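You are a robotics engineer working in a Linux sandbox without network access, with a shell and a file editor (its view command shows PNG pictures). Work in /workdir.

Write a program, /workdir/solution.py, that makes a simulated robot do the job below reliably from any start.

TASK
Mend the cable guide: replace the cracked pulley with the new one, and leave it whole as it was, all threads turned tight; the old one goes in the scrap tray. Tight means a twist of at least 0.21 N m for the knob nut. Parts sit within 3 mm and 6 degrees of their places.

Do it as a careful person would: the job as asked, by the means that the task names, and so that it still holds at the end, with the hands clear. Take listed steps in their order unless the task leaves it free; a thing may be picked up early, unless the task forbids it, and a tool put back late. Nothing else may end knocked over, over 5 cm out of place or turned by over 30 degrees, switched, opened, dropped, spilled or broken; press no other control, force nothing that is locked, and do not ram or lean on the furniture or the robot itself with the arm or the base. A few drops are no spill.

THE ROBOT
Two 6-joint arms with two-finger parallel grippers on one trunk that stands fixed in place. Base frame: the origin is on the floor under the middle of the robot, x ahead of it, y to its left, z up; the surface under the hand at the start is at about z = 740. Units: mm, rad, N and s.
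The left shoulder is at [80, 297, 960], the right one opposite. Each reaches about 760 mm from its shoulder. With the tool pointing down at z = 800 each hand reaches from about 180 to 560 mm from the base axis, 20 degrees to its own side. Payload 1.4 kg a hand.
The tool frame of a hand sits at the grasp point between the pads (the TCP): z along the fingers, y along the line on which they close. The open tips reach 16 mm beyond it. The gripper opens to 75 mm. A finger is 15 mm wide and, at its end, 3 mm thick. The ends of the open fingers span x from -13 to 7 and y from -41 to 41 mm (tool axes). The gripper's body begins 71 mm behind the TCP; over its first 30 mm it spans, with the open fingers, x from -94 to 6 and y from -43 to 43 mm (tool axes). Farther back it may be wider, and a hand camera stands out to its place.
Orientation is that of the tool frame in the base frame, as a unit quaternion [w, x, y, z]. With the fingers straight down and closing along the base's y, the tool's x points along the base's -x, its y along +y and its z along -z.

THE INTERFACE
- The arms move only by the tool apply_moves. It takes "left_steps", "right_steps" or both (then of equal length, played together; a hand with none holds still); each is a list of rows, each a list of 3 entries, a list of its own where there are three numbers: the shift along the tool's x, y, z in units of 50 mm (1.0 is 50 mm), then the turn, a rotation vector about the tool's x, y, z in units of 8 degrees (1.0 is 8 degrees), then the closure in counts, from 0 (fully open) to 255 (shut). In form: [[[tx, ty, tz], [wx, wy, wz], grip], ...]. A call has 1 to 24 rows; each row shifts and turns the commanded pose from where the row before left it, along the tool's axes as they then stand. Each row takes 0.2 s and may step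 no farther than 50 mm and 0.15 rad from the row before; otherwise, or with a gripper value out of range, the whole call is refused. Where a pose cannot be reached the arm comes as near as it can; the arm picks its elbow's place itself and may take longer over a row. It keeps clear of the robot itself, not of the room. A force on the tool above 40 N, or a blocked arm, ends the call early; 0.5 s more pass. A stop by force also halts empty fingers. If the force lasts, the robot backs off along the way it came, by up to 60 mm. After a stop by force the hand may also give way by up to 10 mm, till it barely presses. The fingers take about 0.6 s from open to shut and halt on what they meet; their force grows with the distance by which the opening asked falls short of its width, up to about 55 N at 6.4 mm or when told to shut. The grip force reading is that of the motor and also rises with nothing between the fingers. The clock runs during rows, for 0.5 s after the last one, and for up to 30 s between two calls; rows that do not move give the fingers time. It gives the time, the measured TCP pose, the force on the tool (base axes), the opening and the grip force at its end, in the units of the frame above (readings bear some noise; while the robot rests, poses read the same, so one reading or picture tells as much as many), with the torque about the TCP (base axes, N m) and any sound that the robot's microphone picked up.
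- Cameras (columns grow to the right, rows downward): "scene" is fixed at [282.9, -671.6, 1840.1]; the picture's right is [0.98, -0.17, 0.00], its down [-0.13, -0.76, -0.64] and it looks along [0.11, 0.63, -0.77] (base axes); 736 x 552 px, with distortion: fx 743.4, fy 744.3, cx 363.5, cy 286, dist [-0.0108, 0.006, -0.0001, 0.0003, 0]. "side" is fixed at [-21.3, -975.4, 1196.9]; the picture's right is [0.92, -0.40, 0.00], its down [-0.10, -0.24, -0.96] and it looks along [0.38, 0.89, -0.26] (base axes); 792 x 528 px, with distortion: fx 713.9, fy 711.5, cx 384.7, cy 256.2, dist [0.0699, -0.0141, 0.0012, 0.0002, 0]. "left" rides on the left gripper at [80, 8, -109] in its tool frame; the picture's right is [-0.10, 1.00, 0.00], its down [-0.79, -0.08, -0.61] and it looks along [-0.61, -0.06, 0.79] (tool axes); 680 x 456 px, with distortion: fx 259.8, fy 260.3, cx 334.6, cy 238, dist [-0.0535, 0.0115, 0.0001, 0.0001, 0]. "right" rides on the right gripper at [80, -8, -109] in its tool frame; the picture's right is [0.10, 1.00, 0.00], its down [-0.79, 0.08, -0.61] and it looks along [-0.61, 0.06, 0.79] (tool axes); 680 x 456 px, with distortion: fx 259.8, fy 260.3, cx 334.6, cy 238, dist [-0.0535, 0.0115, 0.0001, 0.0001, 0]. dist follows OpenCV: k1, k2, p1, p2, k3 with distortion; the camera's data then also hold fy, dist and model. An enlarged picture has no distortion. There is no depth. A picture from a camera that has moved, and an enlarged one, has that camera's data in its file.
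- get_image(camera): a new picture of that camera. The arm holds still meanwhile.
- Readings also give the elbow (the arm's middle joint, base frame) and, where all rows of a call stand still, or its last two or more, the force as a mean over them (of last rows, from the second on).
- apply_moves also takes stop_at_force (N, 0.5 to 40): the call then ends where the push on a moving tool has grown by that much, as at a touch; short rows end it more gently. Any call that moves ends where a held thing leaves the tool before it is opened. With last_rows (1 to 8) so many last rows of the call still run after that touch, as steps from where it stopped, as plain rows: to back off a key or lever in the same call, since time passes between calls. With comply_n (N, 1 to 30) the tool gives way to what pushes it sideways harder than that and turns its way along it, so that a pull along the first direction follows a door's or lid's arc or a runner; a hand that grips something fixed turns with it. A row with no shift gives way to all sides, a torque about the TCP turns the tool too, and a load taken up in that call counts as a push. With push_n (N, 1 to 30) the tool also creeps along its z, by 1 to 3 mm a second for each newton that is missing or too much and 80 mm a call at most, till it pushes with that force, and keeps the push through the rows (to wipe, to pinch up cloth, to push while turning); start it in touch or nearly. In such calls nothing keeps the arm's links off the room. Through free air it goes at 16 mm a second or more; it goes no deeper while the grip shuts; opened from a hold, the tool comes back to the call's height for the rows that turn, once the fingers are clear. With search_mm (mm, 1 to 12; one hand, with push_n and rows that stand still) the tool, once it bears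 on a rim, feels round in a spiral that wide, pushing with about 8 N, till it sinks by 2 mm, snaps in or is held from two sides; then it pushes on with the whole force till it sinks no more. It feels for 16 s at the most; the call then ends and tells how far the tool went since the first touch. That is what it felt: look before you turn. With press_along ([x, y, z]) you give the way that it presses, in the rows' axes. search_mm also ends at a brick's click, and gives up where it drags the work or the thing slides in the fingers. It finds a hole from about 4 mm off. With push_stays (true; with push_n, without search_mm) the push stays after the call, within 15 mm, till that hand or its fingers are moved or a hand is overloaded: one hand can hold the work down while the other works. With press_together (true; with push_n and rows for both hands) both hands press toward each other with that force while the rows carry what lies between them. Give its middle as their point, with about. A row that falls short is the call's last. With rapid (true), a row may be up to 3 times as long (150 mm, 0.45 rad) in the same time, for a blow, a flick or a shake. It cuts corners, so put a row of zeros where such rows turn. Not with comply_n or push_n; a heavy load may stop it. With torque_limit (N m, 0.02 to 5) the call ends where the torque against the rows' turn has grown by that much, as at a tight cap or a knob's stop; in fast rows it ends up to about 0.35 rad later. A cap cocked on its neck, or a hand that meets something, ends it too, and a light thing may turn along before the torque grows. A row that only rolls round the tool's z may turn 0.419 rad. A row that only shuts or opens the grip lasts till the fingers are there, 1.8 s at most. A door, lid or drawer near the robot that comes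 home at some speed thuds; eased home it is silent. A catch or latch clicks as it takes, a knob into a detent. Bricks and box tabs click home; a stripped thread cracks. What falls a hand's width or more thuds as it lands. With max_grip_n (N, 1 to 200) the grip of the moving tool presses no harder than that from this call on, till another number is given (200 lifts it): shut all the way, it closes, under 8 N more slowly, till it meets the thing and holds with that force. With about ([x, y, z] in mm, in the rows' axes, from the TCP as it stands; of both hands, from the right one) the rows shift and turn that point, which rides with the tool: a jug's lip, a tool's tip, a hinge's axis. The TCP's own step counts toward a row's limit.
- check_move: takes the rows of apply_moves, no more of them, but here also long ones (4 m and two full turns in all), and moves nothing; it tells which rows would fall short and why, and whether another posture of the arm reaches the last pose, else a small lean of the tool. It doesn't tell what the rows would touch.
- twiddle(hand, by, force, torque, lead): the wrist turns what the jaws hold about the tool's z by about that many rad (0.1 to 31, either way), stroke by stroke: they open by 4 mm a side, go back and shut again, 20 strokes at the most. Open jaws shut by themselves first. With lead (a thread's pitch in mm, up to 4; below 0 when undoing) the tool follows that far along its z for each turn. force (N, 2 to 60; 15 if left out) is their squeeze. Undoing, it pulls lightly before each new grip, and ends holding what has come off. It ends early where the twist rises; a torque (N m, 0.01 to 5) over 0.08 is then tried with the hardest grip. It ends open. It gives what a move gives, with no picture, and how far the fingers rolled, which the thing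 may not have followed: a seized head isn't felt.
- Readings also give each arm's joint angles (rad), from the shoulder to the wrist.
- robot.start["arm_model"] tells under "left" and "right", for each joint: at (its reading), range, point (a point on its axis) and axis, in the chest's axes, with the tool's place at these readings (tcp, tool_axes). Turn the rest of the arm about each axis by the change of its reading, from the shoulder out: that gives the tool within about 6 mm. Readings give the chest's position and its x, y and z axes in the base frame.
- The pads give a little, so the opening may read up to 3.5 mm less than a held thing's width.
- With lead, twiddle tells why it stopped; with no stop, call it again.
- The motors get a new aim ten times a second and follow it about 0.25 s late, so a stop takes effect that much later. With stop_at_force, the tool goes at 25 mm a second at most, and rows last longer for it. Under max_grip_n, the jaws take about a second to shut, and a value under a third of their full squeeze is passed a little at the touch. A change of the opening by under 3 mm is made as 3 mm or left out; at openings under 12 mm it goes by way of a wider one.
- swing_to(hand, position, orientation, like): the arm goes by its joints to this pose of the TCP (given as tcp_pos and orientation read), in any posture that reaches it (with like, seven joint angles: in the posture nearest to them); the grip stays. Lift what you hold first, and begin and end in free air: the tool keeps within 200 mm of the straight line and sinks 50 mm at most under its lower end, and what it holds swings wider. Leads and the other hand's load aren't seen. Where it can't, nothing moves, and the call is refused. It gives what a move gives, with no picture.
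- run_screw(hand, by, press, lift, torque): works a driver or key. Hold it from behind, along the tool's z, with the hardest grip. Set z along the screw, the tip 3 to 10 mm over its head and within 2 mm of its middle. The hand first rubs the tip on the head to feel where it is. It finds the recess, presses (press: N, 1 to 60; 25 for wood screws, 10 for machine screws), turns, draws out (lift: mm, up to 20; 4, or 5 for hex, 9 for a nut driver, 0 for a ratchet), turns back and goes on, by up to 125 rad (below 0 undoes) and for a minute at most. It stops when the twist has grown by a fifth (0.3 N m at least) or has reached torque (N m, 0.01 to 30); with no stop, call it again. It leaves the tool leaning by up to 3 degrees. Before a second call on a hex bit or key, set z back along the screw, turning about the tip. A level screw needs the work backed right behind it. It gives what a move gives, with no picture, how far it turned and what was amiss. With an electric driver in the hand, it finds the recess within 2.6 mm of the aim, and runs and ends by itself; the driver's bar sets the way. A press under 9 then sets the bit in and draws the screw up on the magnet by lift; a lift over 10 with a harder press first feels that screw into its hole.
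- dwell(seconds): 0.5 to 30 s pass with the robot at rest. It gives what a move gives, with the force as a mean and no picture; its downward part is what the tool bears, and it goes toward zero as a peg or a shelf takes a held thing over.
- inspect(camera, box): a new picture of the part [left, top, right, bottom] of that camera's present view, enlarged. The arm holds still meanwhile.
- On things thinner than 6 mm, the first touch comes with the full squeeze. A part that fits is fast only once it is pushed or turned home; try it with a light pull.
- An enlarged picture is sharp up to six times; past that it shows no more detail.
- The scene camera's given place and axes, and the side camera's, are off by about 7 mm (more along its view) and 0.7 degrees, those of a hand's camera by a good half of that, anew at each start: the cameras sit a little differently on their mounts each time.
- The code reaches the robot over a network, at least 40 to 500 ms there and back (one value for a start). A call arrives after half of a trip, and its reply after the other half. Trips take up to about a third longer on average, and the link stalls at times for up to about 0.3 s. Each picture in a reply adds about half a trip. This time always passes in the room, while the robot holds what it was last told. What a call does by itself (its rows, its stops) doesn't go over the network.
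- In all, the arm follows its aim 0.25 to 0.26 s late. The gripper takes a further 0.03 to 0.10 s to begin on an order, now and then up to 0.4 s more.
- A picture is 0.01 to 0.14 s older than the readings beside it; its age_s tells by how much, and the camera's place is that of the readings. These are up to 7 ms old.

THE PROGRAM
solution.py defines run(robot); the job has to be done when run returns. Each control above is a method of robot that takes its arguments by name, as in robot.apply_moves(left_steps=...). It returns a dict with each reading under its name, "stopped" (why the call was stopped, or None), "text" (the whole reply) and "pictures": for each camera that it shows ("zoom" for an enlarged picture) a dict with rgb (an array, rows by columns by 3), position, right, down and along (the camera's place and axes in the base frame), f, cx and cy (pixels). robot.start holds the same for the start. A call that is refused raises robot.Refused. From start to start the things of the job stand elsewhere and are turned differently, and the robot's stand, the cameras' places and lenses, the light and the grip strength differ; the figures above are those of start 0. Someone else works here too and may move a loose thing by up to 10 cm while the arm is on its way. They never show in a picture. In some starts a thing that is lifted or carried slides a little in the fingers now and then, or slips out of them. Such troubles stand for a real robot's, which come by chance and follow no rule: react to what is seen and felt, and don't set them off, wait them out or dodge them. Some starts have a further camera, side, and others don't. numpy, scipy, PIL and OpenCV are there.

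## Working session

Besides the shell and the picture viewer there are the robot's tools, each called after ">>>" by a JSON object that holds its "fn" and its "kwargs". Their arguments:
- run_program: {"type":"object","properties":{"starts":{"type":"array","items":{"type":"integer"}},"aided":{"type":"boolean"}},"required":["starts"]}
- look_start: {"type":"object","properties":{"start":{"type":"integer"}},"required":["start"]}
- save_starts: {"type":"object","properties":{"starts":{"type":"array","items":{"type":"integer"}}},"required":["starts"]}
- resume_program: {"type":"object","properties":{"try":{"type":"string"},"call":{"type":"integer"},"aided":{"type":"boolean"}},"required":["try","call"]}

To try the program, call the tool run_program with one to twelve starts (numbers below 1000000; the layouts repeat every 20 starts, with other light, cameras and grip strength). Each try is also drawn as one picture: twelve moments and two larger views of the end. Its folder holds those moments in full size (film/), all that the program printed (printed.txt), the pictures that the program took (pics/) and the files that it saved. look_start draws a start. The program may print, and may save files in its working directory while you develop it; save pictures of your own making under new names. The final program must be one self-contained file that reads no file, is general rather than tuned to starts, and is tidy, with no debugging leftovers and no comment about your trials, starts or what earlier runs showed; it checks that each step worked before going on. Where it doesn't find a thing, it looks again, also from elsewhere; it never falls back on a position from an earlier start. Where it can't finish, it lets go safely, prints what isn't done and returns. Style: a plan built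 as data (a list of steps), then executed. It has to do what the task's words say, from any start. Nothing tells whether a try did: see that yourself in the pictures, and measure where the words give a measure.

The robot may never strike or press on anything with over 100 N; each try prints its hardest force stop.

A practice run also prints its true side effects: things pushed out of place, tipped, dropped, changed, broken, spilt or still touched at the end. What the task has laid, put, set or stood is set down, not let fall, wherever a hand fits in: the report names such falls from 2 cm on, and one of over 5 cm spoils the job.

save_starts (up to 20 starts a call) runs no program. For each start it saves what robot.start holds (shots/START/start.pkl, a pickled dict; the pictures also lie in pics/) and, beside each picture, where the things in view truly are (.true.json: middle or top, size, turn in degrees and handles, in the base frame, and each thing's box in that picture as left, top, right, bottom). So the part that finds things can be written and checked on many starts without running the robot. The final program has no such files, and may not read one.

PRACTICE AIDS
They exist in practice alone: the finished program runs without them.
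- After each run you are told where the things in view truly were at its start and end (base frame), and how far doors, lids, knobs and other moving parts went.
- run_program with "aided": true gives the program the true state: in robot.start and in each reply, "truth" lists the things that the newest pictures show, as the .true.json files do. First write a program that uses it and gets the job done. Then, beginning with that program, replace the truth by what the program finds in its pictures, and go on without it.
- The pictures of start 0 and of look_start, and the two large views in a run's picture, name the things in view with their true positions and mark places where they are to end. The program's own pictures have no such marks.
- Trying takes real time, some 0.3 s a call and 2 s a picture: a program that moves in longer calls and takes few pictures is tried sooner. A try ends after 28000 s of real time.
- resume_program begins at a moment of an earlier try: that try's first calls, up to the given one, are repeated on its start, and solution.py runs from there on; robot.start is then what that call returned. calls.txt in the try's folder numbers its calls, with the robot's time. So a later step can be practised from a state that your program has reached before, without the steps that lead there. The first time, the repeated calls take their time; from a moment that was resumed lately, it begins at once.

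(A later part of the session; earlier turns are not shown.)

```bash
cd /workdir; cat dev/geom.py dev/shapes.py dev/devmain.py dev/build.py dev/mk.sh dev/ed.py dev/t7.py
```

```text
import copy
import math
from collections import namedtuple
from contextlib import suppress

import cv2
import numpy as np
from scipy.spatial.transform import Rotation

# ---------------------------------------------------------------- geometry

DEG = math.pi / 180
UP = np.array([0.0, 0.0, 1.0])


def rot(vector):
    return cv2.Rodrigues(np.asarray(vector, float))[0]


def rotvec(matrix):
    return Rotation.from_matrix(matrix).as_rotvec()


def nearest_rotation(matrix):
    return Rotation.from_matrix(matrix).as_matrix()


def pose(position=(0, 0, 0), axes=None):
    out = np.eye(4)
    out[:3, 3] = position
    if axes is not None:
        out[:3, :3] = axes
    return out


def flat(x, y, z, yaw=0.0):
    """An upright pose."""
    return pose((x, y, z), rot(UP * yaw))


def inv(T):
    return pose(-T[:3, :3].T @ T[:3, 3], T[:3, :3].T)


def apply(T, points):
    return np.asarray(points, float) @ T[:3, :3].T + T[:3, 3]


def shifted(T, offset):
    return pose(T[:3, 3] + offset, T[:3, :3])


def yaw_of(T):
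    return math.atan2(T[1, 0] - T[0, 1], T[0, 0] + T[1, 1])


def heading_of(tool):
    """The yaw of a tool that points down."""
    return math.atan2(-tool[0, 1], tool[1, 1])


def tilt_of(T):
    return math.acos(np.clip(T[2, 2], -1, 1))


def wrap(angle, period=2 * math.pi):
    return (angle + period / 2) % period - period / 2


def norm(vector):
    return float(np.linalg.norm(vector))


def turn_between(a, b):
    """The shortest rotation that takes direction a to direction b."""
    axis = np.cross(a, b)
    return rot(axis / (norm(axis) + 1e-12) * math.atan2(norm(axis), a @ b))


def downward(yaw=0.0, lean=0.0):
    """Tool axes, fingers down; a positive lean tips the wrist over to the camera's side."""
    return rot(UP * yaw) @ np.diag([-1.0, 1.0, -1.0]) @ rot((0, -lean, 0))

from vision import *  # DEV

# ---------------------------------------------------------------- the parts' sizes (mm)

BOARD_Z = 753.0  # the parts board's top, near enough: the cameras measure from the guide itself
STUD_Y = 56.0
STUD_TOP = 64.0
AXLE_TOP = 48.3
PLATE = box_outline(38, 80, 7, 2.5)
STAR = star_outline((13.9, 1.9))
BAR_OUTLINE = box_outline(17, 73, 17, 2.5)
TRAY_RIM = box_outline(55, 60, 9, 3.0)


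def frame_shape():
    shape = Shape().rim(PLATE, 7.5, kind=GREEN).block(37.9, 79.9, 7, 0, 7.5)
    for sign in (1, -1):
        stud = (0, sign * STUD_Y)
        shape.pillar(8, 8, 38, stud).rim(circle(8), 8, stud, 1).rim(circle(7.8), 38, stud)
        shape.pillar(4, 38, STUD_TOP - 1.5, stud).rim(circle(3.0, 0.7), STUD_TOP, stud)
        for half, at in (((6, 64), (sign * 44.5, 0)), ((24.5, 6), (0, sign * 86.5))):
            points, normals = box_outline(*half, 0, 4.0)
            outer = normals @ at > -1
            shape.rim((points[outer], normals[outer]), 6.1, at).block(*half, 0, 0, 6, at)
    return shape.pillar(5, 10, AXLE_TOP - 1.5).rim(circle(3.9, 0.7), AXLE_TOP)


def nut_shape():
    shape = Shape().rim(STAR, 15.6).rim(STAR, 6.2, side=1).rim(circle(4.5, 1.0), 15.9)
    shape.fringe = 4.5
    return shape.block(11.5, 11.5, 11.5, 6.5, 15.5).block(4, 4, 4, 0, 6)


def bar_shape():
    shape = Shape().rim(BAR_OUTLINE, 7.4).rim(BAR_OUTLINE, 0.6, side=1)
    for y, radius in ((-STUD_Y, 4.6), (0, 5.5), (STUD_Y, 4.6)):
        shape.rim(circle(radius, 1.0), 8, (0, y))
    return shape.block(16.9, 72.9, 16.9, 0.6, 7.4)


def collar_shape():
    shape = Shape().rim(circle(11, 1.0), 8.5).rim(circle(11, 1.0), 0.5, side=1)
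    return shape.rim(circle(5.3, 1.0), 8.6).pillar(11, 0.5, 8.5)


def pulley_shape():
    shape = Shape().rim(circle(26, 2.0), 17.3).rim(circle(5.25, 1.0), 17.4)
    for z in (12.9, 5.3, 1.0):
        shape.rim(circle(26, 3.5), z, side=1)
    return shape.block(25.9, 25.9, 25.9, 13, 17.3).block(25.9, 25.9, 25.9, 1, 5.3).block(20, 20, 20, 5, 13)


def fixtures_shape():
    """What stands round the guide: the table, the board, its two rails and the leaning leaflet."""
    shape = Shape().block(900, 900, 0, -60, -19).block(135, 350, 0, -13, -6, (-30, 0))
    for y in (185, 255):
        shape.block(31, 5, 0, 0, 8, (-32, y))
    for top in range(0, 260, 15):
        shape.block(100, 235, 0, -13, top, (213 + 0.72 * top, 0))
    return shape


FRAME, FIXTURES = frame_shape(), fixtures_shape()
TRAY = Shape().rim(TRAY_RIM, 30, kind=RED).block(55, 60, 9, 0, 30)
SHOULDERS = Shape().block(105, 440, 0, 600, 855, (60, 0))  # the robot's own beam, in the base frame

# outline: of the top face; width: between the fingers; tip: the fingertips' height over the part's
# foot; period: the turn that leaves it looking the same (0 for any); peg: the top of what it goes on
Kind = namedtuple("Kind", "shape outline height width tip period peg")
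NUT = Kind(nut_shape(), STAR, 16.0, 28.5, 3.5, 72 * DEG, STUD_TOP)
BAR = Kind(bar_shape(), BAR_OUTLINE, 8.0, 34.0, 1.0, 180 * DEG, STUD_TOP)
COLLAR = Kind(collar_shape(), circle(11), 9.0, 22.0, 1.2, 0.0, AXLE_TOP)
PULLEY = Kind(pulley_shape(), circle(26), 18.0, 52.0, 1.5, 0.0, AXLE_TOP)
import pickle,time,os,json,traceback
np.set_printoptions(precision=2,suppress=True,linewidth=200)
class Proxy:
    def __init__(s,r): s.r=r; s.start=r.start; s.Refused=r.Refused; s.n=0; s.last=r.start; s._tray=None
    def __getattr__(s,n):
        def f(**k):
            s.n+=1; o=getattr(s.r,n)(**k); s.last=o
            if o.get('stopped'): note('  !!',n,o['stopped'])
            if n=='apply_moves':
                with open('texts.txt','a') as ft: print('==',s.n,{a:(b if not a.endswith('steps') else len(b)) for a,b in k.items()},o.get('text'),file=ft)
            for l in o.get('text','').splitlines():
                if any(w in l.lower() for w in('sound','thud','crack ','cracks','click','heard')): note('  ##',l[:200])
            for th in o.get('truth') or []:
                if th['name']=='scrap tray' and 'centre' in th:
                    if getattr(s,'_tray',None)!=th['centre']: note('  (tray)',th['centre'],th['yaw'])
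                    s._tray=th['centre']
            return o
        return f
PROXY=None; RECORDS=[]; LOG=None
def note(*a):
    if LOG: print('%4d %4.0f'%(PROXY.n,PROXY.last.get('time_s',0)),*a,file=LOG,flush=True)
def shape_name(sh):
    if isinstance(sh,Fingers): return sh.gap
    for k,v in dict(FRAME=FRAME,TRAY=TRAY,FIXTURES=FIXTURES,SHOULDERS=SHOULDERS,NUT=NUT.shape,BAR=BAR.shape,COLLAR=COLLAR.shape,PULLEY=PULLEY.shape).items():
        if v is sh: return k
def record(tag,view,shape,fit,covers):
    if LOG:
        with open('records.pkl','ab') as f: pickle.dump(dict(n=PROXY.n,tag=tag,shape=shape_name(shape),pose=fit.pose,score=fit.score,count=fit.count,covers=[(shape_name(s),T) for s,T in covers],view=view.pose,truth=PROXY.last.get('truth')),f)
def truth_of(arm,part,G):
    T=PROXY.last.get('truth') or []
    c=(G@part.seat)[:3,3]; key='nut' if 'nut' in part.name else part.name
    L=[t for t in T if key in t['name'] and 'centre' in t]
    if not L: return ''
    t=min(L,key=lambda t:norm(np.array(t['centre'])-c)); f=[t for t in T if 'frame' in t['name']]
    return '%s %s %s'%(t['centre'],t['yaw'],t['tilt'])+(' F %s %s'%(f[0]['centre'],f[0]['tilt']) if f else '')
class Pk(pickle.Pickler):
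    def persistent_id(s,o):
        if o is PROXY: return ('proxy',)
        if isinstance(o,type) and globals().get(o.__name__) is o and o.__name__ in('Job','Arm','Chain','View','Part'): return ('g',o.__name__)
        for k in('NUT','BAR','COLLAR','PULLEY'):
            if o is globals()[k]: return ('g',k)
class Up(pickle.Unpickler):
    def persistent_load(s,p): return PROXY if p[0]=='proxy' else globals()[p[1]]
def key_of(r): return '%.2f'%r['time_s']+str(np.round(r['left_tcp_pos'],0))+str(np.round(r['right_tcp_pos'],0))
def run(robot):
    global PROXY,LOG
    import glob
    PROXY=Proxy(robot); LOG=open('log.txt','w'); t0=time.time()
    cfg=json.load(open('/workdir/dev/cfg.json'))
    if cfg.get('exec'): exec(open(cfg['exec']).read(),globals())
    if robot.start['time_s']>1:
        here=np.r_[robot.start['left_tcp_pos'],robot.start['right_tcp_pos']]
        best=min(((norm(np.array(json.load(open(f))[0])-here),f) for pat in cfg['states'] for f in glob.glob('/workdir/runs/'+pat+'.json')))
        job,first,PROXY.n=Up(open(best[1][:-5]+'.pkl','rb')).load(); note('resumed',best)
        first=cfg.get('first',first)
    else: job,first=Job(PROXY),0
    def save(i):
        Pk(open('state%02d.pkl'%i,'wb')).dump((job,i,PROXY.n))
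        json.dump([[*map(float,np.r_[job.arms[0].nominal.forward(job.arms[0].motors)[0][:3,3],job.arms[1].nominal.forward(job.arms[1].motors)[0][:3,3]])],PROXY.n],open('state%02d.json'%i,'w'))
    try:
        for i in range(first,min(len(PLAN),cfg.get('stop',99))):
            save(i)
            note('STEP',i,*PLAN[i],'wall %.0f'%(time.time()-t0))
            if not job.attempt(PLAN[i]):
                note('GIVE UP'); print('FAILED',PLAN[i]); job.attempt(('empty_hands',)); job.attempt(('withdraw',)); break
        save(i+1); note('END')
    except Exception as e:
        note(traceback.format_exc()); print('FAILED',PLAN[i],repr(e))
    print('wall %.0f'%(time.time()-t0))
import sys,re
args=sys.argv[1:]; final='--final' in args; args=[a for a in args if a!='--final']
out=''
for f in args:
    t=open(f'/workdir/dev/{f}.py').read()
    t=''.join(l for l in t.splitlines(True) if '# DEV' not in l and not(final and '# DBG' in l))
    out+=t.strip('\n')+'\n\n\n'
open('/workdir/solution.py','w').write(out.rstrip('\n')+'\n')
cd /workdir && python3 dev/build.py geom vision shapes arm cell job devmain && python3 -c "import solution"
def sub(f,a,b):
    t=open(f).read(); assert t.count(a)==1,(f,a,t.count(a))
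    open(f,'w').write(t.replace(a,b))
def cut(f,start,end,new=''):
    t=open(f).read(); i=t.index(start); j=t.index(end,i) if end else len(t); open(f,'w').write(t[:i]+new+t[j:])
# offline planning check
import sys,pickle,json,time; sys.path.insert(0,'/workdir')
from solution import *
class R: Refused=Exception
for s in range(20):
    r=R(); r.start=pickle.load(open(f'/workdir/shots/{s}/start.pkl','rb'))
    tr={t['name']:t for t in json.load(open(f'/workdir/shots/{s}/pics/000_scene.true.json'))['things']}
    j=Job(r); c=tr['guide frame']['centre']; j.set_guide(flat(*c)); j.tray=j.guide@pose((40,-280,0)); t0=time.time(); 
    P=j.parts; o=[]
    if 'new pulley' in tr:
        n=tr['new pulley']['centre']; P['new pulley'].pose=flat(n[0],n[1],n[2]-9)
    else: P['new pulley'].pose=j.guide@flat(0,300,0)
    def d(a,h): return 'NONE' if h is None else '%s%d/%d:%.2f'%(a.side[0],heading_of(h)/DEG,round(math.asin(np.hypot(h[0,2],h[1,2]))/DEG),a.model.inverse(h)[2])
    def by(a,tk,p,h):
        a.q=a.model.inverse(h); p.grasp=inv(h)@p.pose; a.load=p; p.pose=None
        wish=p.spot if p.kind is not PULLEY and p.kind is not COLLAR else p.spot*(1,np.sign(p.spot[1])*(1 if tk.side=='left' else -1))
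        for place in j.free_spots(a,tk):
            h2=j.release_for(a,place,True); h3=None if h2 is None else j.grasp_for(tk,p,place,True)
            if h3 is not None: break
        else: o.append('NOSPOT')
        a.q=a.model.rest.copy(); p.pose=place; a.load=None; o.append('>%s%s'%((inv(j.guide)@place)[:2,3].round().astype(int),d(tk,h3)))
        return h3
    for nme in ['left nut','right nut']:
        p=P[nme]; a=j.fitter(p); e=j.stroke_ends(a,p); o.append('| nut %s %d'%(a.side[0],(e[1]-e[0])/DEG)); p.pose=raised(p.pose,8); by(a,a,p,j.over_nut(p,8,e[1]))
    for nme in ['cover bar','collar']:
        p=P[nme]; a=j.fitter(p); h=j.grasp_for(a,p); o.append('| '+nme[:3]+' '+d(a,h))
        if h is not None: by(a,a,p,h)
    p=P['cracked pulley']; a=j.nearest_arm(j.tray); h=j.grasp_for(a,p,spare=True); o.append('| old '+d(a,h))
    if h is None or a.distance(p.pose[:3,3])>max(510,j.other(a).distance(p.pose[:3,3])): b=j.other(a); h=j.grasp_for(b,p); o.append(d(b,h)); h=by(b,a,p,h)
    p.grasp=inv(h)@p.pose; a.load=p; p.pose=None; o.append(d(a,j.release_for(a,raised(j.tray,4)))); a.load=None
    p=P['new pulley']; a=j.nearest_arm(p.pose); h=j.grasp_for(a,p); o.append('| new '+d(a,h))
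    if h is not None:
        b=j.fitter(p)
        if b is not a or math.asin(np.hypot(h[0,2],h[1,2]))>24*DEG: h=by(a,b,p,h)
    o.append('| on')
    for nme in ['new pulley','collar','cover bar','left nut','right nut']:
        p=P[nme]; b=j.fitter(p); h=j.grasp_for(b,p); p.grasp=inv(h)@p.pose; b.load=p; p.pose=None; o.append(d(b,j.release_for(b,raised(j.guide@p.seat,8*(p.kind is NUT))))); b.load=None; p.pose=j.guide@p.seat
    print(s,int(c[0]),int(c[1]),*o,'%.0fs'%(time.time()-t0),flush=True)
```

```bash
cd /workdir; cat dev/vision.py
```

```text
from geom import *  # DEV

# ---------------------------------------------------------------- shapes

ANY, GREEN, RED = 0, 1, 2  # the kind of contrast that an edge is known by


def box_outline(half_x, half_y, radius, step):
    """Points and outward normals round a box with rounded corners (a disc, if all are equal)."""
    points, normals = [], []
    core = np.array([half_x - radius, half_y - radius])
    for quarter, sign in enumerate([(1, 1), (-1, 1), (-1, -1), (1, -1)]):
        corner = core * sign
        count = max(int(round(radius * math.pi / 2 / step)), 4 if radius > 1 else 0)
        for angle in (quarter + (np.arange(count) + 0.5) / max(count, 1)) * math.pi / 2:
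            normals.append((math.cos(angle), math.sin(angle)))
            points.append(corner + radius * np.array(normals[-1]))
        angle = (quarter + 1) * math.pi / 2
        out = np.array([math.cos(angle), math.sin(angle)])
        length = 2 * core[quarter % 2]
        count = int(round(length / step))
        for run in (np.arange(count) + 0.5) / max(count, 1) * length:
            normals.append(out)
            points.append(corner + radius * out + run * np.array([-out[1], out[0]]))
    return np.array(points), np.array(normals)


def circle(radius, step=1.5):
    return box_outline(radius, radius, radius, step)


def star_outline(harmonics, count=60):
    """Points and outward normals round a five-lobed knob, one lobe along x."""
    angle = np.arange(count) * 2 * math.pi / count
    radius = sum(a * np.cos(5 * k * angle) for k, a in enumerate(harmonics))
    slope = sum(-5 * k * a * np.sin(5 * k * angle) for k, a in enumerate(harmonics))
    out = np.c_[np.cos(angle), np.sin(angle)]
    normals = out - (slope / radius)[:, None] * np.c_[-out[:, 1], out[:, 0]]
    return out * radius[:, None], normals / np.linalg.norm(normals, axis=1)[:, None]


class Shape:
    """A part as a camera sees it: rims, upright round walls, and blocks that hide things."""

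    def __init__(self):
        self.points = np.zeros((0, 3))
        self.tangents = np.zeros((0, 3))
        self.normals = np.zeros((0, 3))
        self.facing = np.zeros((0, 3))
        self.kinds = np.zeros(0, int)
        self.walls = []
        self.blocks = []
        self.fringe = 0.0  # how far the part may stand out beyond its blocks

    def rim(self, outline, z, at=(0, 0), side=0, kind=ANY):
        """A level edge; with side = 1 (or -1) it shows only where its outer (inner) wall does."""
        points, normals = outline
        count = len(points)
        normals = np.c_[normals, np.zeros(count)]
        self.points = np.r_[self.points, np.c_[points + at, np.full(count, z)]]
        self.tangents = np.r_[self.tangents, np.cross(UP, normals)]
        self.normals = np.r_[self.normals, normals]
        self.facing = np.r_[self.facing, normals * side if side else np.tile(UP, (count, 1))]
        self.kinds = np.r_[self.kinds, np.full(count, kind)]
        return self

    def block(self, half_x, half_y, radius, low, high, at=(0, 0)):
        self.blocks.append((np.array(at, float), np.array([half_x, half_y]) - radius, radius, low, high))
        return self

    def pillar(self, radius, low, high, at=(0, 0)):
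        self.walls.append((np.array(at, float), radius, np.arange(low + 1, high - 0.5, 2.0)))
        return self.block(radius, radius, radius, low, high, at)

    def edges(self, eye):
        """The edge points that face an eye at this place: points, tangents, normals, kinds."""
        sight = eye - self.points
        shown = (self.facing * sight).sum(1) > 0.12 * np.linalg.norm(sight, axis=1)
        parts = [(self.points[shown], self.tangents[shown], self.normals[shown], self.kinds[shown])]
        for at, radius, heights in self.walls:
            way = eye[:2] - at
            if norm(way) < radius + 0.15 * eye[2]:
                continue
            for sign in (1, -1):
                angle = math.atan2(way[1], way[0]) + sign * math.acos(radius / norm(way))
                out = np.tile([math.cos(angle), math.sin(angle), 0], (len(heights), 1))
                parts.append((out * radius + np.r_[at, 0] + heights[:, None] * UP,
                              out * 0 + UP, out, np.full(len(heights), ANY)))
        return [np.concatenate(column) for column in zip(*parts)]

    def hides(self, points, eye, margin):
        """Which points lie behind this shape, grown by the margin, as seen from the eye."""
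        hidden = np.zeros(len(points), bool)
        margin += self.fringe * (margin > 0)
        sight = eye - points
        run = sight[:, :2] / np.maximum(sight[:, 2:], 1e-3)
        for at, core, radius, low, high in self.blocks:
            near = np.maximum(low - points[:, 2], 0.3)
            far = high - points[:, 2]
            start = points[:, :2] - at
            if core.any():
                rises = near[:, None] + (far - near)[:, None] * np.linspace(0, 1, 5)
            else:
                closest = -(start * run).sum(1) / ((run * run).sum(1) + 1e-9)
                rises = np.clip(closest, near, np.maximum(near, far))[:, None]
            place = np.abs(start[:, None] + rises[:, :, None] * run[:, None]) - core
            outside = np.linalg.norm(np.maximum(place, 0), axis=2) + np.minimum(place.max(2), 0)
            hidden |= (far > near) & (outside.min(1) < radius + margin)
        return hidden

    def distance(self, points, floor=None):
        """How far each point is from this shape; with a floor, as seen from above what rises over it."""
        nearest = np.full(len(points), np.inf)
        for at, core, radius, low, high in self.blocks:
            place = np.abs(points[:, :2] - at) - core
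            across = np.linalg.norm(np.maximum(place, 0), axis=1) + np.minimum(place.max(1), 0)
            if floor is None:
                above = np.maximum(low - points[:, 2], points[:, 2] - high)
            else:
                above = -np.inf if high > floor else np.inf
            nearest = np.minimum(nearest, np.maximum(across - radius - self.fringe, above))
        return nearest


class Fingers:
    """The two fingers at an opening, in the tool's axes, as the hand's camera sees them."""

    OUTER = np.array([[7.0, 3.05, 15.3], [7.5, 7.25, -11.5], [7.5, 23.2, -50.0]])
    INNER = np.array([[7.0, 0.0, 16.0], [-4.1, 0.0, 16.0], [-17.3, 0.0, 1.0], [-24.5, 0.0, -8.5]])
    TIP = np.array([[7.0, 0.3, 16.0], [7.0, 2.2, 16.0]])

    def __init__(self, gap):
        self.gap = gap

    def edges(self, eye):
        points, tangents = [], []
        for line, step in ((self.OUTER, 1.5), (self.INNER, 2.0), (self.TIP, 0.5)):
            for a, b in zip(line, line[1:]):
                count = int(norm(b - a) / step)
                for sign in (1, -1):
                    mirror = np.array([1, sign, 1])
                    along = (np.arange(count)[:, None] + 0.5) / count
                    points.append((a + along * (b - a) + (0, self.gap / 2, 0)) * mirror)
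                    tangents.append(np.tile((b - a) / norm(b - a) * mirror, (count, 1)))
        points, tangents = np.concatenate(points), np.concatenate(tangents)
        return points, tangents, np.cross(tangents, eye - points) / 150, np.full(len(points), ANY)

    def hides(self, points, eye, margin):
        if margin < 0:
            return np.zeros(len(points), bool)
        margin += 0.8
        sight = points - eye
        front = eye + sight * ((7 - eye[0]) / np.minimum(sight[:, :1], -1e-3))
        beyond = np.abs(front[:, 1]) - self.gap / 2
        thickness = np.interp(-front[:, 2], -self.OUTER[:, 2], self.OUTER[:, 1])
        by_front = (front[:, 2] < 16 + margin) & (beyond > -margin) & (beyond < thickness + margin)
        wall = np.sign(sight[:, 1:2]) * self.gap / 2
        side = eye + sight * ((wall - eye[1]) / (sight[:, 1:2] + 1e-9))
        depth = np.minimum(16, 20.5 + 1.1 * side[:, 0])
        by_side = (np.abs(points[:, 1]) > self.gap / 2 - margin) & (side[:, 0] < 7) \
            & (side[:, 2] < depth + 3 * margin)
        return (points[:, 0] < 7 + margin) & (by_front | by_side | (front[:, 2] < -57))


# ---------------------------------------------------------------- pictures

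class View:
    """A picture without distortion, with the camera's pose as the robot reads it."""

    def __init__(self, picture):
        rgb = np.ascontiguousarray(picture["rgb"])
        self.f = float(picture["f"])
        self.centre = np.array([picture["cx"], picture["cy"]], float)
        self.usable = np.ones(rgb.shape[:2], np.uint8)
        if "dist" in picture:
            given = np.array([[self.f, 0, self.centre[0]],
                              [0, picture.get("fy", self.f), self.centre[1]], [0, 0, 1]])
            wanted = given.copy()
            wanted[1, 1] = self.f
            lens = np.array(picture["dist"], float)
            rgb = cv2.undistort(rgb, given, lens, None, wanted)
            self.usable = cv2.undistort(self.usable, given, lens, None, wanted)
        self.rgb = rgb
        self.smooth = cv2.GaussianBlur(rgb.astype(np.float32), (0, 0), 0.7)
        axes = np.array([picture["right"], picture["down"], picture["along"]]).T
        self.pose = pose(picture["position"], nearest_rotation(axes))

    def reduced(self, f):
        """The same picture with fewer pixels, at a focal length of f if that is shorter."""
        if f > 0.8 * self.f:
            return self
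        view, scale = copy.copy(self), f / self.f
        small = cv2.resize(self.rgb, None, fx=scale, fy=scale, interpolation=cv2.INTER_AREA)
        view.f, view.centre, view.rgb = f, (self.centre + 0.5) * scale - 0.5, small
        view.smooth = cv2.GaussianBlur(small.astype(np.float32), (0, 0), 0.6)
        view.usable = cv2.resize(self.usable, small.shape[1::-1], interpolation=cv2.INTER_NEAREST)
        return view

    def project(self, points):
        """Pixels of points given in the camera's axes."""
        return self.centre + self.f * points[..., :2] / np.maximum(points[..., 2:], 1.0)

    def box_round(self, points, margin):
        """A box of the picture's own proportions round points given in the camera's axes."""
        size = np.array(self.usable.shape[::-1], float)
        pixels = np.clip(self.project(points), 0, size)
        low, high = pixels.min(0) - margin, pixels.max(0) + margin
        half = size / 2 * np.clip(((high - low) / size).max(), 1 / 6, 1)
        middle = np.clip((low + high) / 2, half, size - half)
        return [int(value) for value in np.r_[middle - half, middle + half]]

    def shows(self, pixels, border=3):
        height, width = self.usable.shape
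        column, row = np.rint(np.clip(pixels, -1e4, 1e4)).astype(int).T
        inside = (column >= border) & (row >= border) & (column < width - border) & (row < height - border)
        return inside & (self.usable[np.clip(row, 0, height - 1), np.clip(column, 0, width - 1)] > 0)

    def sample(self, pixels):
        pixels = pixels.astype(np.float32)
        return cv2.remap(self.smooth, pixels[..., 0], pixels[..., 1], cv2.INTER_LINEAR,
                         borderMode=cv2.BORDER_REPLICATE)

    def colour_at(self, points):
        """The usual colour at those of some points (in the camera's axes) that the picture shows."""
        pixels = self.project(points)
        shown = self.shows(pixels)
        return np.median(self.sample((pixels[shown] if shown.any() else pixels)[None])[0], axis=0)


def visible_edges(view, shape, T, others=()):
    """The shape's edge points in sight at pose T (camera axes): points, pixels, normals, kinds."""
    eye = inv(T)[:3, 3]
    points, tangents, normals, kinds = shape.edges(eye)
    seen = apply(T, points)
    pixels = view.project(seen)
    keep = view.shows(pixels) & (seen[:, 2] > 20) & ~shape.hides(points, eye, -0.05)
    for other, place in others:
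        back = inv(place)
        keep &= ~other.hides(apply(back, seen), back[:3, 3], 0.7)
    along = view.project(apply(T, points + 0.1 * tangents)) - pixels
    across = np.c_[along[:, 1], -along[:, 0]] / (np.linalg.norm(along, axis=1)[:, None] + 1e-9)
    outward = view.project(apply(T, points + 0.1 * normals)) - pixels
    across *= np.where((across * outward).sum(1) < 0, -1, 1)[:, None]
    return points[keep], pixels[keep], across[keep], kinds[keep]


def tint(colours, kind):
    red, green, blue = np.moveaxis(colours, -1, 0)
    return ((green - red) if kind == GREEN else (red - green)) / (red + green + 16)


def edge_candidates(view, pixels, across, kinds, reach):
    """For each point, the offsets of the strongest edges across it, and their strengths (0 to 1)."""
    steps = np.arange(-reach - 2, reach + 3)
    line = pixels[:, None] + steps[None, :, None] * across[:, None]
    along = np.c_[-across[:, 1], across[:, 0]][:, None]
    colours = sum(view.sample(line + shift * along) for shift in (-1.2, 0, 1.2)) / 3
    change = np.linalg.norm(colours[:, 2:] - colours[:, :-2], axis=2)
    contrast = change / (np.linalg.norm(colours[:, 1:-1], axis=2) + 40)
    fit = np.ones_like(contrast)
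    for kind in (GREEN, RED):
        chosen = kinds == kind
        shade = cv2.blur(tint(colours, kind), (3, 1))[chosen]
        padded = np.pad(shade, ((0, 0), (1, 1)), "edge")
        fit[chosen] = np.clip((padded[:, :-4] - padded[:, 4:]) / 0.05, 0.15, 1.5)
    before, here, after = change[:, :-2], change[:, 1:-1], change[:, 2:]
    peak = (here > before) & (here >= after)
    offsets = steps[2:-2] + 0.5 * (before - after) / np.minimum(before - 2 * here + after, -1e-6)
    strength = peak * (fit * contrast ** 2 / (contrast ** 2 + 0.06 ** 2))[:, 1:-1]
    best = np.argsort(-strength, axis=1)[:, :5]
    return np.take_along_axis(offsets, best, 1), np.take_along_axis(strength, best, 1)


COARSE, FINE = 2.0, 5.0  # pixels to the millimetre
Fit = namedtuple("Fit", "pose score count covariance")


def fit_shape(view, shape, guess, spread, others=(), reach=8, start=None):
    """Fits a shape's edges to a picture.

    Poses are in camera axes; spread holds the guess's six uncertainties (mm, rad, the shape's
    own axes). The score is the share of the edge points in sight that found an edge.
    """
    T = (guess if start is None else start).copy()
    prior = np.diag(1 / np.asarray(spread, float) ** 2)
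    for span, widths in ((reach, (reach / 2, reach / 2, reach / 3, reach / 4)),
                         (max(reach // 2, 4), (2.0, 1.5, 1.2)), (3, (1.0, 0.8, 0.8))):
        points, pixels, across, kinds = visible_edges(view, shape, T, others)
        count = len(points)
        if count < 10:
            return Fit(T, 0.0, count, np.linalg.inv(prior))
        offsets, strengths = edge_candidates(view, pixels, across, kinds, span)
        for width in widths:
            seen = apply(T, points)
            misses = offsets - ((view.project(seen) - pixels) * across).sum(1)[:, None]
            likely = strengths * np.exp(-0.5 * (misses / width) ** 2)
            total = likely.sum(1)
            target = (likely * misses).sum(1) / (total + 1e-9)
            weight = total / (total + 0.15) / (2 * width) ** 2
            slope = np.c_[across, -(across * seen[:, :2]).sum(1) / seen[:, 2]] * (view.f / seen[:, 2:])
            slope = slope @ T[:3, :3]
            J = np.c_[slope, np.cross(points, slope)]
            away = inv(T) @ guess
            covariance = np.linalg.inv(J.T @ (J * weight[:, None]) + prior)
            step = covariance @ (J.T @ (weight * target) + prior @ np.r_[away[:3, 3], rotvec(away[:3, :3])])
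            T = T @ pose(step[:3], rot(step[3:]))
    return Fit(T, float(np.minimum(likely.max(1), 1).mean()), count, covariance)


def merit(fit):
    return fit.score * fit.count ** 0.3


def preferred(expected, others):
    """The best of the fits that keep to what is expected, unless another is clearly better."""
    usual, other = max(expected, key=merit), max(others, key=merit)
    return other if merit(other) > 1.07 * merit(usual) else usual


def best_fit(view, shape, guess, spread, others=(), tries=8, enough=0.8, middle=0.0):
    """fit_shape from several starts, each scattered about the best so far, and from coarse to fine."""
    random = np.random.default_rng(1)
    distance = norm(apply(guess, UP * middle))
    coarse, fine = view.reduced(COARSE * distance), view.reduced(FINE * distance)
    scatter = np.minimum(spread, (1.5, 1.5, 2.0, 0.03, 0.03, 0.1 if spread[5] > 0.2 else 0.02))
    lift = pose(UP * middle)
    best = fit_shape(fine, shape, guess, spread, others)
    start = guess
    for attempt in range(tries):
        if attempt % 2 == 0 and coarse is not view:
            start = fit_shape(coarse, shape, guess, spread, others, start=start).pose
        best = max(best, fit_shape(fine, shape, guess, spread, others, start=start), key=merit)
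        if attempt >= tries // 3 and best.score > enough:
            break
        step = random.normal(size=6) * scatter
        start = best.pose @ lift @ pose(step[:3], rot(step[3:])) @ inv(lift)
    return best


def find_outline(view, plane, outline, radius, yaws=(0.0,), kind=ANY, others=(), count=4):
    """Where a flat outline lies in a plane (its pose in camera axes), within a radius of its origin.

    Gives the best few places as (score, x, y, yaw).
    """
    points, normals = outline
    size = float(np.linalg.norm(points, axis=1).max())
    cell = max(0.8, size / 45, radius / 220)
    half = int((radius + size) / cell) + 3
    line = np.arange(-half, half + 1) * cell
    grid = np.stack([*np.meshgrid(line, line), np.zeros((len(line), len(line)))], -1)
    seen = apply(plane, grid)
    pixels = view.project(seen)
    valid = view.shows(pixels.reshape(-1, 2)).reshape(grid.shape[:2]) & (seen[..., 2] > 20)
    coarse = seen[::3, ::3]
    for other, place in others:
        back = inv(place)
        hidden = other.hides(apply(back, coarse.reshape(-1, 3)), back[:3, 3], 1.0).reshape(coarse.shape[:2])
        valid &= ~np.kron(hidden, np.ones((3, 3), bool))[:len(line), :len(line)]
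    colours = cv2.GaussianBlur(view.sample(pixels), (0, 0), 1.0)
    layers = np.log(colours + 25) if kind == ANY else 3 * tint(colours, kind)[..., None]
    dx, dy = (cv2.Sobel(layers, cv2.CV_32F, *order, scale=1 / 8).reshape(layers.shape) for order in ((1, 0), (0, 1)))
    energy = (dx * dx + dy * dy).sum(2) + 0.03 ** 2
    if kind == ANY:
        field = [(dx * dx - dy * dy).sum(2) / energy, (2 * dx * dy).sum(2) / energy]
    else:
        field = [-dx[..., 0] / np.sqrt(energy), -dy[..., 0] / np.sqrt(energy)]
    field = [cv2.GaussianBlur((layer * valid).astype(np.float32), (0, 0), 0.8) for layer in field]
    reach = int(size / cell) + 2
    scores = []
    for yaw in yaws:
        turn = rot(UP * yaw)[:2, :2]
        column, row = (np.rint(points @ turn.T / cell).astype(int) + reach).T
        angle = (np.arctan2(normals[:, 1], normals[:, 0]) + yaw) * (2 if kind == ANY else 1)
        total = 0
        for layer, wave in zip(field, (np.cos(angle), np.sin(angle))):
            template = np.zeros((2 * reach + 1,) * 2, np.float32)
            np.add.at(template, (row, column), wave / len(points))
            total = total + cv2.filter2D(layer, -1, template, borderType=cv2.BORDER_CONSTANT)
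        scores.append(total)
    which, score = np.argmax(scores, 0), np.max(scores, 0)
    score[np.hypot(grid[..., 0], grid[..., 1]) > radius] = -1
    places = []
    while len(places) < count and score.max() > 0.08:
        row, column = np.unravel_index(score.argmax(), score.shape)
        places.append((float(score[row, column]), line[column], line[row], yaws[which[row, column]]))
        score[np.hypot(grid[..., 0] - line[column], grid[..., 1] - line[row]) < max(4, size / 5)] = -1
    return places
```

```bash
cd /workdir; for s in 17 11 3 15; do echo "== $s"; grep -E "STEP 1[0-7]|dipped|down|tray|TROUBLE" runs/020_start$s/log.txt | awk '/STEP 10/{f=1} f' | cut -c1-170; done
```

```text
== 17
 248    0 STEP 10 mount new pulley wall 1977
 264  629   set down [ 0.3 -0.7 -2.1]
 290    0   dipped [0.6 0.7 1.3] [-3.5 -2.9  2.4]
 292    0   dipped [0.6 0.8 1.5] [-1.5 -0.7  1.6]
 307    0   dipped [0.4 0.6 1.6] [-4.5 -4.3  1.1]
 308  706   (tray) [370.0, -265.0, 768.0] -90.0
 309    0   dipped [0.4 0.6 2. ] [-4.7 -5.2  1.8]
 320    0   dipped [ 0.3 -0.  -0.3] [-2.3 -2.9  3.5]
 321  726   (tray) [367.0, -265.0, 768.0] -90.0
 322    0   dipped [ 0.3  0.  -0.2] [-1.2 -2.   4.5]
 332    0   dipped [0.3 0.1 0.9] [-5.4 -6.   1. ]
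 334    0   dipped [0.3 0.2 1.2] [-3.2 -4.   1.2]
 347    0   dipped [-0.3  0.1 -0. ] [-4.6 -5.7  2.9]
 349    0   dipped [-0.1  1.2  2.1] [-4.6 -5.8  1.5]
 350  771   down [-0.8  0.1 -4.6] [0.6 0.6 3.3]
 354    0 STEP 11 mount collar wall 2546
 390    0   dipped [0.2 0.4 1.2] [-2. -2.  3.]
 392    0   dipped [0.1 0.4 6.3] [-4.5 -5.1  2.1]
 393  845   down [-0.5 -0.8  0.4] [ 0.6 -1.2  5.1]
 397    0 STEP 12 mount cover bar wall 2777
 431    0   dipped [-0.   0.8  0.9] [-1.6 -1.2  2.7]
 433    0   dipped [-0.1  0.7  1.4] [0.2 0.4 3. ]
 447    0   dipped [0.5 0.7 2. ] [-4.8 -4.9  1.2]
 449    0   dipped [0.2 0.8 2.1] [-1.6 -0.9  2.9]
 462    0   dipped [1.1 0.8 2.4] [-1.3 -1.8  2.3]
 463  954   down [-0.6 -0.5 -0.2] [0.7 0.5 2.9]
 467    0 STEP 13 mount left nut wall 3138
 493    0   dipped [ 1.1 -1.   2.5] [-2.   1.5  2.6]
 494 1014   down [ 0.3 -0.8 -0.2] [-0.2 -2.   6.1]
 498    0 STEP 14 tighten left nut wall 3289
 594    0 STEP 15 mount right nut wall 4370
 615    0   dipped [0.9 1.3 3.3] [-5.1 -3.6  1.8]
 616 1294   down [ 0.1 -0.2 -1.1] [3.7 3.  2.6]
 620    0 STEP 16 tighten right nut wall 4510
 683 1462   (tray) [366.0, -265.0, 768.0] -90.0
 716    0 STEP 17 withdraw wall 5597
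== 11
 258    0 STEP 10 mount new pulley wall 1891
 275  609   set down [-0.7  0.1 -1.3]
 305    0   dipped [1.  0.5 1.7] [-3.7 -1.9  4. ]
 307    0   dipped [1.3 0.7 4.3] [-2.5 -2.1  2. ]
 308  667   down [ 0.5  0.1 -0.2] [2.5 3.1 6.6]
 312    0 STEP 11 mount collar wall 2129
 347    0   dipped [0.6 0.3 3.7] [-4.9 -1.9  2.7]
 348  729   down [-0.1 -0.9  0.3] [2.2 2.7 5.8]
 352    0 STEP 12 mount cover bar wall 2324
 369  762   TROUBLE stopped in row 8 (right hand): the held thing left the tool; the commanded pose is now the measured one
 397  806   set down [0.6 0.7 0.8]
 431    0   dipped [0.7 0.6 1.4] [-5.7 -2.3  2. ]
 433    0   dipped [0.7 0.6 1.7] [-3.5 -1.9  3.3]
 455    0   dipped [-0.1 -0.1  1.8] [-4.6 -3.1  2.6]
 457    0   dipped [-0.1 -0.1  1.8] [-6.7 -3.1  1.6]
 465    0   dipped [0.5 0.4 1.9] [-3.7 -2.8  1.1]
 467    0   dipped [1.4 1.  5.9] [-7.9 -5.2 -0.2]
 468  900   down [-0.3 -1.  -2.1] [ 0.2 -1.6  2.6]
 472    0 STEP 13 mount left nut wall 2812
 494    0   dipped [1.4 0.4 3. ] [-5.9 -3.8  1.7]
 495  947   down [ 0.  -0.2 -0.1] [10.3  9.6 -1.2]
 499    0 STEP 14 tighten left nut wall 2929
 595    0 STEP 15 mount right nut wall 3740
 623    0   dipped [1.7 0.7 4. ] [-6.3 -1.9  1.5]
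 624 1219   down [ 0.3  0.4 -0.7] [8.7 4.3 4.6]
 628    0 STEP 16 tighten right nut wall 3886
 720    0 STEP 17 withdraw wall 4768
== 3
 252    0 STEP 10 mount new pulley wall 1954
 275    0   dipped [ 1.  -0.1  3.2] [-8.4  6.7  1. ]
 276  654   down [-0.  -0.1 -1.1] [ 0.8 -1.1  2.9]
 280    0 STEP 11 mount collar wall 2110
 302    0   dipped [ 0.3 -0.5  0.7] [-2.8  2.1  3.7]
 304    0   dipped [ 0.7 -0.8  5. ] [-6.1  4.4  2.2]
 305  703   down [-0.4 -0.2  0.3] [ 3.1 -1.2  4.3]
 309    0 STEP 12 mount cover bar wall 2258
 337    0   dipped [0.8 0.1 1.9] [-7.1  5.2  2. ]
 339    0   dipped [0.7 0.2 2.3] [-9.1  7.2  1.4]
 347    0   dipped [ 0.6 -0.7  2.2] [-6.   2.5  0.9]
 349    0   dipped [ 0.5 -0.7  2.5] [-5.   3.2  1.3]
 361    0   dipped [0.1 0.  1.6] [-2.2  1.4  1.5]
 363    0   dipped [ 0.4 -0.3  2.6] [-7.9  6.   1.7]
 364  795   down [-0.6 -0.6  1.2] [-2.1  2.5  1.8]
 368    0 STEP 13 mount left nut wall 2530
 395    0   dipped [ 0.3 -0.7  1.8] [-3.8  1.7  2. ]
 397    0   dipped [ 1.3 -1.4  5.6] [-7.   3.5  1.7]
 398  852   down [-0.3 -0.9 -0.1] [13.2 -6.7  0.3]
 402    0 STEP 14 tighten left nut wall 2688
 499    0 STEP 15 mount right nut wall 3522
 522    0   dipped [1.  0.9 4.6] [-5.8 -3.7  1.5]
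 523 1134   down [-0.2  0.3 -1.2] [10.1  8.4 -0.4]
 527    0 STEP 16 tighten right nut wall 3662
 619    0 STEP 17 withdraw wall 4599
== 15
 254    0 STEP 10 mount new pulley wall 2003
 272  650   set down [ 1.1 -1.6 -0.5]
 281    0   TROUBLE the new pulley is not where it was
 308  725   set down [-0.   0.2 -0.2]
 348    0   dipped [0.8 0.8 3.1] [-7.1 -4.5  1.4]
 349  800   down [-0.  -0.2 -0.5] [-1.1  0.3  3.5]
 353    0 STEP 11 mount collar wall 2441
 380    0   dipped [0.6 0.4 2.4] [-5.7 -1.9  2.4]
 381  854   down [-0.4 -1.  -1. ] [-3.4 -0.4  3.8]
 385    0 STEP 12 mount cover bar wall 2604
 423    0   dipped [-0.1  0.1  2.5] [-2.3 -1.6  2.4]
 424  921   down [-0.2 -0.9 -0.9] [2.1 0.3 2.9]
 428    0 STEP 13 mount left nut wall 2795
 466    0   dipped [-0.4  0.6  1. ] [-11.2   6.8   0.2]
 468    0   dipped [-0.4  0.6  1. ] [-4.2  2.   2. ]
 474    0   dipped [-0.4  0.  -0.9] [ 2.9 -2.1  3.3]
 476    0   dipped [ 0.9 -1.   1.4] [-9.3  6.3  0.2]
 484    0   dipped [-0.6  0.2 -1.8] [-1.2  1.9  2.9]
 486    0   dipped [-0.2 -0.   0.1] [-10.3   5.5   2.7]
 492    0   dipped [0.3 0.4 0.8] [-11.5   8.    0.5]
 494    0   dipped [0.6 0.  5.3] [-15.1  11.6  -0.9]
 495 1044   down [ 0.5  0.1 -0.4] [ 7.8 -4.9 -2.7]
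 499    0 STEP 14 tighten left nut wall 3117
 609    0 STEP 15 mount right nut wall 4076
 640    0   dipped [1.2 0.2 3.8] [-10.3  -3.6   0. ]
 641 1369   down [-0.7  0.2 -1.6] [5.8 2.9 0.4]
 645    0 STEP 16 tighten right nut wall 4255
 760    0 STEP 17 withdraw wall 5343
```

```bash
cd /workdir; awk '/STEP 10/{f=1} /STEP 12/{f=0} f' runs/020_start17/log.txt | cut -c1-190
```

```text
 248    0 STEP 10 mount new pulley wall 1977
 252    0   locate new pulley 0.86 163 [360.8 334.4 756.2] tilt 0.7 like 1.00 (0.29, 0.35)
 254    0   locate new pulley 0.89 163 [360.4 334.3 756.1] tilt 0.7 like 0.96 (0.11, 0.34)
 256  612   at grasp [-0.5 -0.4 -0.8]
 259    0   load new pulley 0.85 145 [ 2.6  0.  18.8] [-0.4 -0.   0.3] [-0.  -0.1 -0. ] 50.8
 259    0   carry [33. 33. 33. 34. 41. 41. 41. 41. 41. 41. 41. 41. 41. 41. 41. 41. 34. 37.]
 261    0   look 0.65 180 [ 0.2 -3.8  2.1] [1.1 0.9 1.2] [1.1 2.1 1.4]
 262    0   load new pulley 0.77 145 [ 2.6  0.  18.8] [-0.  0.  0.] [ 0.1  0.2 -0. ] 50.8
 264  629   set down [ 0.3 -0.7 -2.1]
 267    0   locate new pulley 0.81 163 [226.  132.3 754.9] tilt 0.3 like 0.77 (-0.2, 0.35)
 272    0   locate new pulley 0.84 160 [226.  133.  753.3] tilt 0.1 like 0.83 (-0.12, 0.34)
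 274    0   locate new pulley 0.86 161 [225.1 133.3 753.6] tilt 0.1 like 0.63 (-0.37, 0.34)
 276  658   at grasp [-0.5 -0.2  0.3]
 279    0   load new pulley 0.86 144 [ 1.1  0.1 17.9] [-0.   0.5  0.4] [ 0.1  0.1 -0. ] 50.8
 280    0   load new pulley 0.89 143 [ 1.1  0.1 17.9] [-0. -0.  0.] [-0.  0. -0.] 50.8
 280    0   held [0.7 0.2 1.8] 10.9
 280    0   carry [33. 33. 37. 48. 62. 76. 90. 97. 97. 97. 97. 90. 81.]
 282    0   look 0.74 363 [ 1.5 -1.3  0.1] [-0.1  0.1 -0.1] [0.3 0.3 0.4]
 283    0   load new pulley 0.73 143 [ 1.1  0.1 17.9] [ 0.  0. -0.] [-0.1 -0.   0. ] 50.8
 285    0   look 0.73 371 [-1.8  1.3 -0.4] [-0.   0.1  0.2] [0.3 0.2 0.4]
 285    0   align [2.5 1.4] h 1.6 [ 0.3 -0.3  0.1]
 288    0   look 0.72 369 [ 0.1 -0.3 -0. ] [-0.1  0.1 -0. ] [0.3 0.2 0.4]
 288    0   align [0.3 0.3] h 1.6 [0.1 0.2 0.1]
 290    0   load new pulley 0.77 143 [ 1.1  0.  17.9] [ 0. -0.  0.] [ 0. -0. -0.] 50.8
 290    0   dipped [0.6 0.7 1.3] [-3.5 -2.9  2.4]
 292    0   load new pulley 0.77 144 [ 1.1  0.1 17.9] [ 0.  0. -0.] [ 0. -0. -0.] 50.8
 292    0   dipped [0.6 0.8 1.5] [-1.5 -0.7  1.6]
 294    0   load new pulley 0.76 144 [ 1.1  0.1 17.9] [ 0.  0. -0.] [ 0. -0. -0.] 50.8
 296    0   look 0.72 372 [-0.1  0.5  0.1] [-0.1 -0.1  0.1] [0.3 0.2 0.4]
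 296    0   align [0.9 1.4] h 0.7 [ 0.4 -0.2  0. ]
 298    0   look 0.73 371 [-0.  -0.1 -0.3] [-0.1 -0.   0.1] [0.3 0.2 0.4]
 298    0   align [1.7 2.3] h 2.8 [ 0.8 -0.6  0.1]
 301    0   look 0.72 363 [0.4 0.4 0.2] [ 0.  -0.1  0. ] [0.3 0.2 0.4]
 301    0   align [-0.5 -0.6] h 3.0 [ 0.1 -0.1  0. ]
 303    0   look 0.71 369 [-0.2 -0.1 -0. ] [-0.1 -0.  -0. ] [0.3 0.2 0.4]
 303    0   align [0.5 0.5] h 3.1 [ 0.4 -0.3 -0. ]
 305    0   look 0.73 366 [0.  0.1 0.1] [-0.  -0.1 -0.1] [0.3 0.2 0.4]
 305    0   align [-0.1  0.1] h 3.2 [ 0.3 -0.2  0. ]
 307    0   load new pulley 0.76 143 [ 1.1  0.1 17.9] [-0. -0.  0.] [ 0.  0. -0.] 50.8
 307    0   dipped [0.4 0.6 1.6] [-4.5 -4.3  1.1]
 308  706   (tray) [370.0, -265.0, 768.0] -90.0
 309    0   load new pulley 0.77 144 [ 1.1  0.1 17.9] [ 0.  0. -0.] [-0. -0. -0.] 50.8
 309    0   dipped [0.4 0.6 2. ] [-4.7 -5.2  1.8]
 311    0   load new pulley 0.76 144 [ 1.1  0.1 17.9] [ 0.  0. -0.] [ 0.  0. -0.] 50.8
 313    0   look 0.71 368 [-0.  -0.2 -0.3] [-0.1  0.  -0. ] [0.3 0.2 0.4]
 313    0   align [1.2 2. ] h 3.5 [ 0.7 -0.6 -0. ]
 318    0   look 0.72 364 [-0.2 -0.   0.2] [0. 0. 0.] [0.3 0.2 0.4]
 318    0   align [ 0.2 -0.2] h 3.6 [ 0.2 -0.4 -0. ]
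 320    0   load new pulley 0.76 144 [ 1.1  0.1 17.9] [-0.  0. -0.] [-0.  0. -0.] 50.8
 320    0   dipped [ 0.3 -0.  -0.3] [-2.3 -2.9  3.5]
 321  726   (tray) [367.0, -265.0, 768.0] -90.0
 322    0   load new pulley 0.75 144 [ 1.1  0.1 17.9] [-0. -0.  0.] [-0. -0. -0.] 50.8
 322    0   dipped [ 0.3  0.  -0.2] [-1.2 -2.   4.5]
 324    0   load new pulley 0.75 143 [ 1.1  0.1 17.9] [-0. -0.  0.] [-0.  0. -0.] 50.8
 326    0   look 0.73 371 [ 0.3  0.  -0. ] [ 0.  0. -0.] [0.3 0.2 0.4]
 326    0   align [1.9 1.7] h 4.1 [ 0.3 -0.4 -0. ]
 330    0   look 0.72 369 [-0.1 -0.1  0.1] [-0.  -0.  -0.1] [0.3 0.2 0.4]
 330    0   align [ 0.  -0.1] h 3.9 [-0.2 -0.  -0. ]
 332    0   load new pulley 0.76 144 [ 1.1  0.1 17.9] [ 0.  0. -0.] [ 0.  -0.1 -0. ] 50.8
 332    0   dipped [0.3 0.1 0.9] [-5.4 -6.   1. ]
 334    0   load new pulley 0.76 143 [ 1.1  0.1 17.9] [-0. -0.  0.] [ 0.  0. -0.] 50.8
 334    0   dipped [0.3 0.2 1.2] [-3.2 -4.   1.2]
 336    0   load new pulley 0.75 144 [ 1.1  0.1 17.9] [-0. -0.  0.] [-0.  0. -0.] 50.8
 338    0   look 0.73 361 [0.6 0.3 0.5] [ 0.1 -0.   0.1] [0.3 0.2 0.4]
 338    0   align [-0.5  3.2] h 4.0 [ 0.6 -0.1  0.2]
 343    0   look 0.73 367 [-0.4 -0.7 -0.1] [-0.2  0.   0. ] [0.3 0.2 0.4]
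 343    0   align [0.8 0.9] h 4.4 [ 0.  -0.6  0. ]
 345    0   look 0.73 362 [0.2 0.3 0. ] [ 0.  -0.1 -0. ] [0.3 0.2 0.4]
 345    0   align [0. 0.] h 4.7 [-0.1 -0.4 -0. ]
 347    0   load new pulley 0.75 144 [ 1.1  0.1 17.9] [ 0. -0.  0.] [-0. -0. -0.] 50.8
 347    0   dipped [-0.3  0.1 -0. ] [-4.6 -5.7  2.9]
 349    0   load new pulley 0.76 144 [ 1.1  0.1 17.9] [-0. -0.  0.] [ 0.  0. -0.] 50.8
 349    0   dipped [-0.1  1.2  2.1] [-4.6 -5.8  1.5]
 350  771   down [-0.8  0.1 -4.6] [0.6 0.6 3.3]
 353    0   look 0.68 555 [-0.3 -0.  -0.7] [0.  0.1 0. ] [0.2 0.2 0.3]
 354    0   gauge new pulley 0.84 136 [-0.4 -0.1  0.2] tilt 0.3 yaw -0
 354    0 STEP 11 mount collar wall 2546
 357    0   look 0.69 268 [ 0.2 -0.4  1.9] [-0.1 -0.1 -0.3] [0.6 0.6 0.9]
 358    0   locate collar 0.74 135 [ 274.2 -137.8  752.4] tilt 0.2 like 0.79 (-0.41, -0.58)
 360    0   look 0.63 115 [-0.1 -2.   1.9] [-0.2 -0.2  1.1] [1.4 1.5 1.7]
 361    0   locate collar 0.75 135 [ 273.6 -138.2  753.4] tilt 0.2 like 0.75 (-0.47, -0.57)
 365  801   at grasp [ 0.9  0.4 -0.5]
 368    0   load collar 0.76 94 [ 0.3  0.2 18.6] [0.  0.4 0.4] [ 0.1 -0.   0. ] 20.5
 369    0   load collar 0.78 94 [ 0.3  0.2 18.5] [-0.  -0.1  0.1] [0.  0.1 0. ] 20.5
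 369    0   held [-1.1 -1.2  2.2] 11.0
 369    0   carry [35. 48. 62. 76. 90. 97. 97. 97. 93. 86. 81.]
 371    0   look 0.73 432 [ 0.2 -0.2 -0.9] [0.1 0.  0. ] [0.4 0.2 0.4]
 372    0   load collar 0.76 94 [ 0.3  0.1 18.5] [ 0.  -0.1  0. ] [-0.  0. -0.] 20.5
 374    0   look 0.73 429 [ 0.2  0.2 -0.4] [0.1 0.  0.1] [0.3 0.2 0.4]
 374    0   align [0.1 0.9] h 7.3 [ 0.2 -0.4 -0. ]
 379    0   look 0.73 428 [-0.1  0.2 -0.2] [0.1 0.  0. ] [0.3 0.2 0.4]
 379    0   align [-0.7 -0.4] h 7.3 [-0.  -0.2 -0.1]
 384    0   look 0.75 417 [-0.3 -0.3 -0. ] [-0.   0.1  0. ] [0.3 0.2 0.4]
 384    0   align [0.9 0.7] h 7.2 [ 0.2 -0.5  0.5]
 388    0   look 0.74 425 [ 0.1  0.3 -0. ] [ 0.1 -0.   0. ] [0.3 0.2 0.4]
 388    0   align [-0.2  0.2] h 7.2 [ 0.1 -0.3 -0.2]
 390    0   load collar 0.76 94 [ 0.3  0.2 18.6] [-0.   0.1 -0.1] [ 0.   0.1 -0. ] 20.5
 390    0   dipped [0.2 0.4 1.2] [-2. -2.  3.]
 392    0   load collar 0.85 94 [ 0.2  0.2 18.7] [ 0.   0.1 -0.1] [ 0.1  0.  -0. ] 20.5
 392    0   dipped [0.1 0.4 6.3] [-4.5 -5.1  2.1]
 393  845   down [-0.5 -0.8  0.4] [ 0.6 -1.2  5.1]
 396    0   look 0.72 446 [ 1.4 -1.4 -0.3] [-0.1 -0.1 -0.1] [0.4 0.2 0.4]
 397    0   gauge collar 0.81 94 [-0.3  0.4  0.1] tilt 0.3 yaw -0
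```

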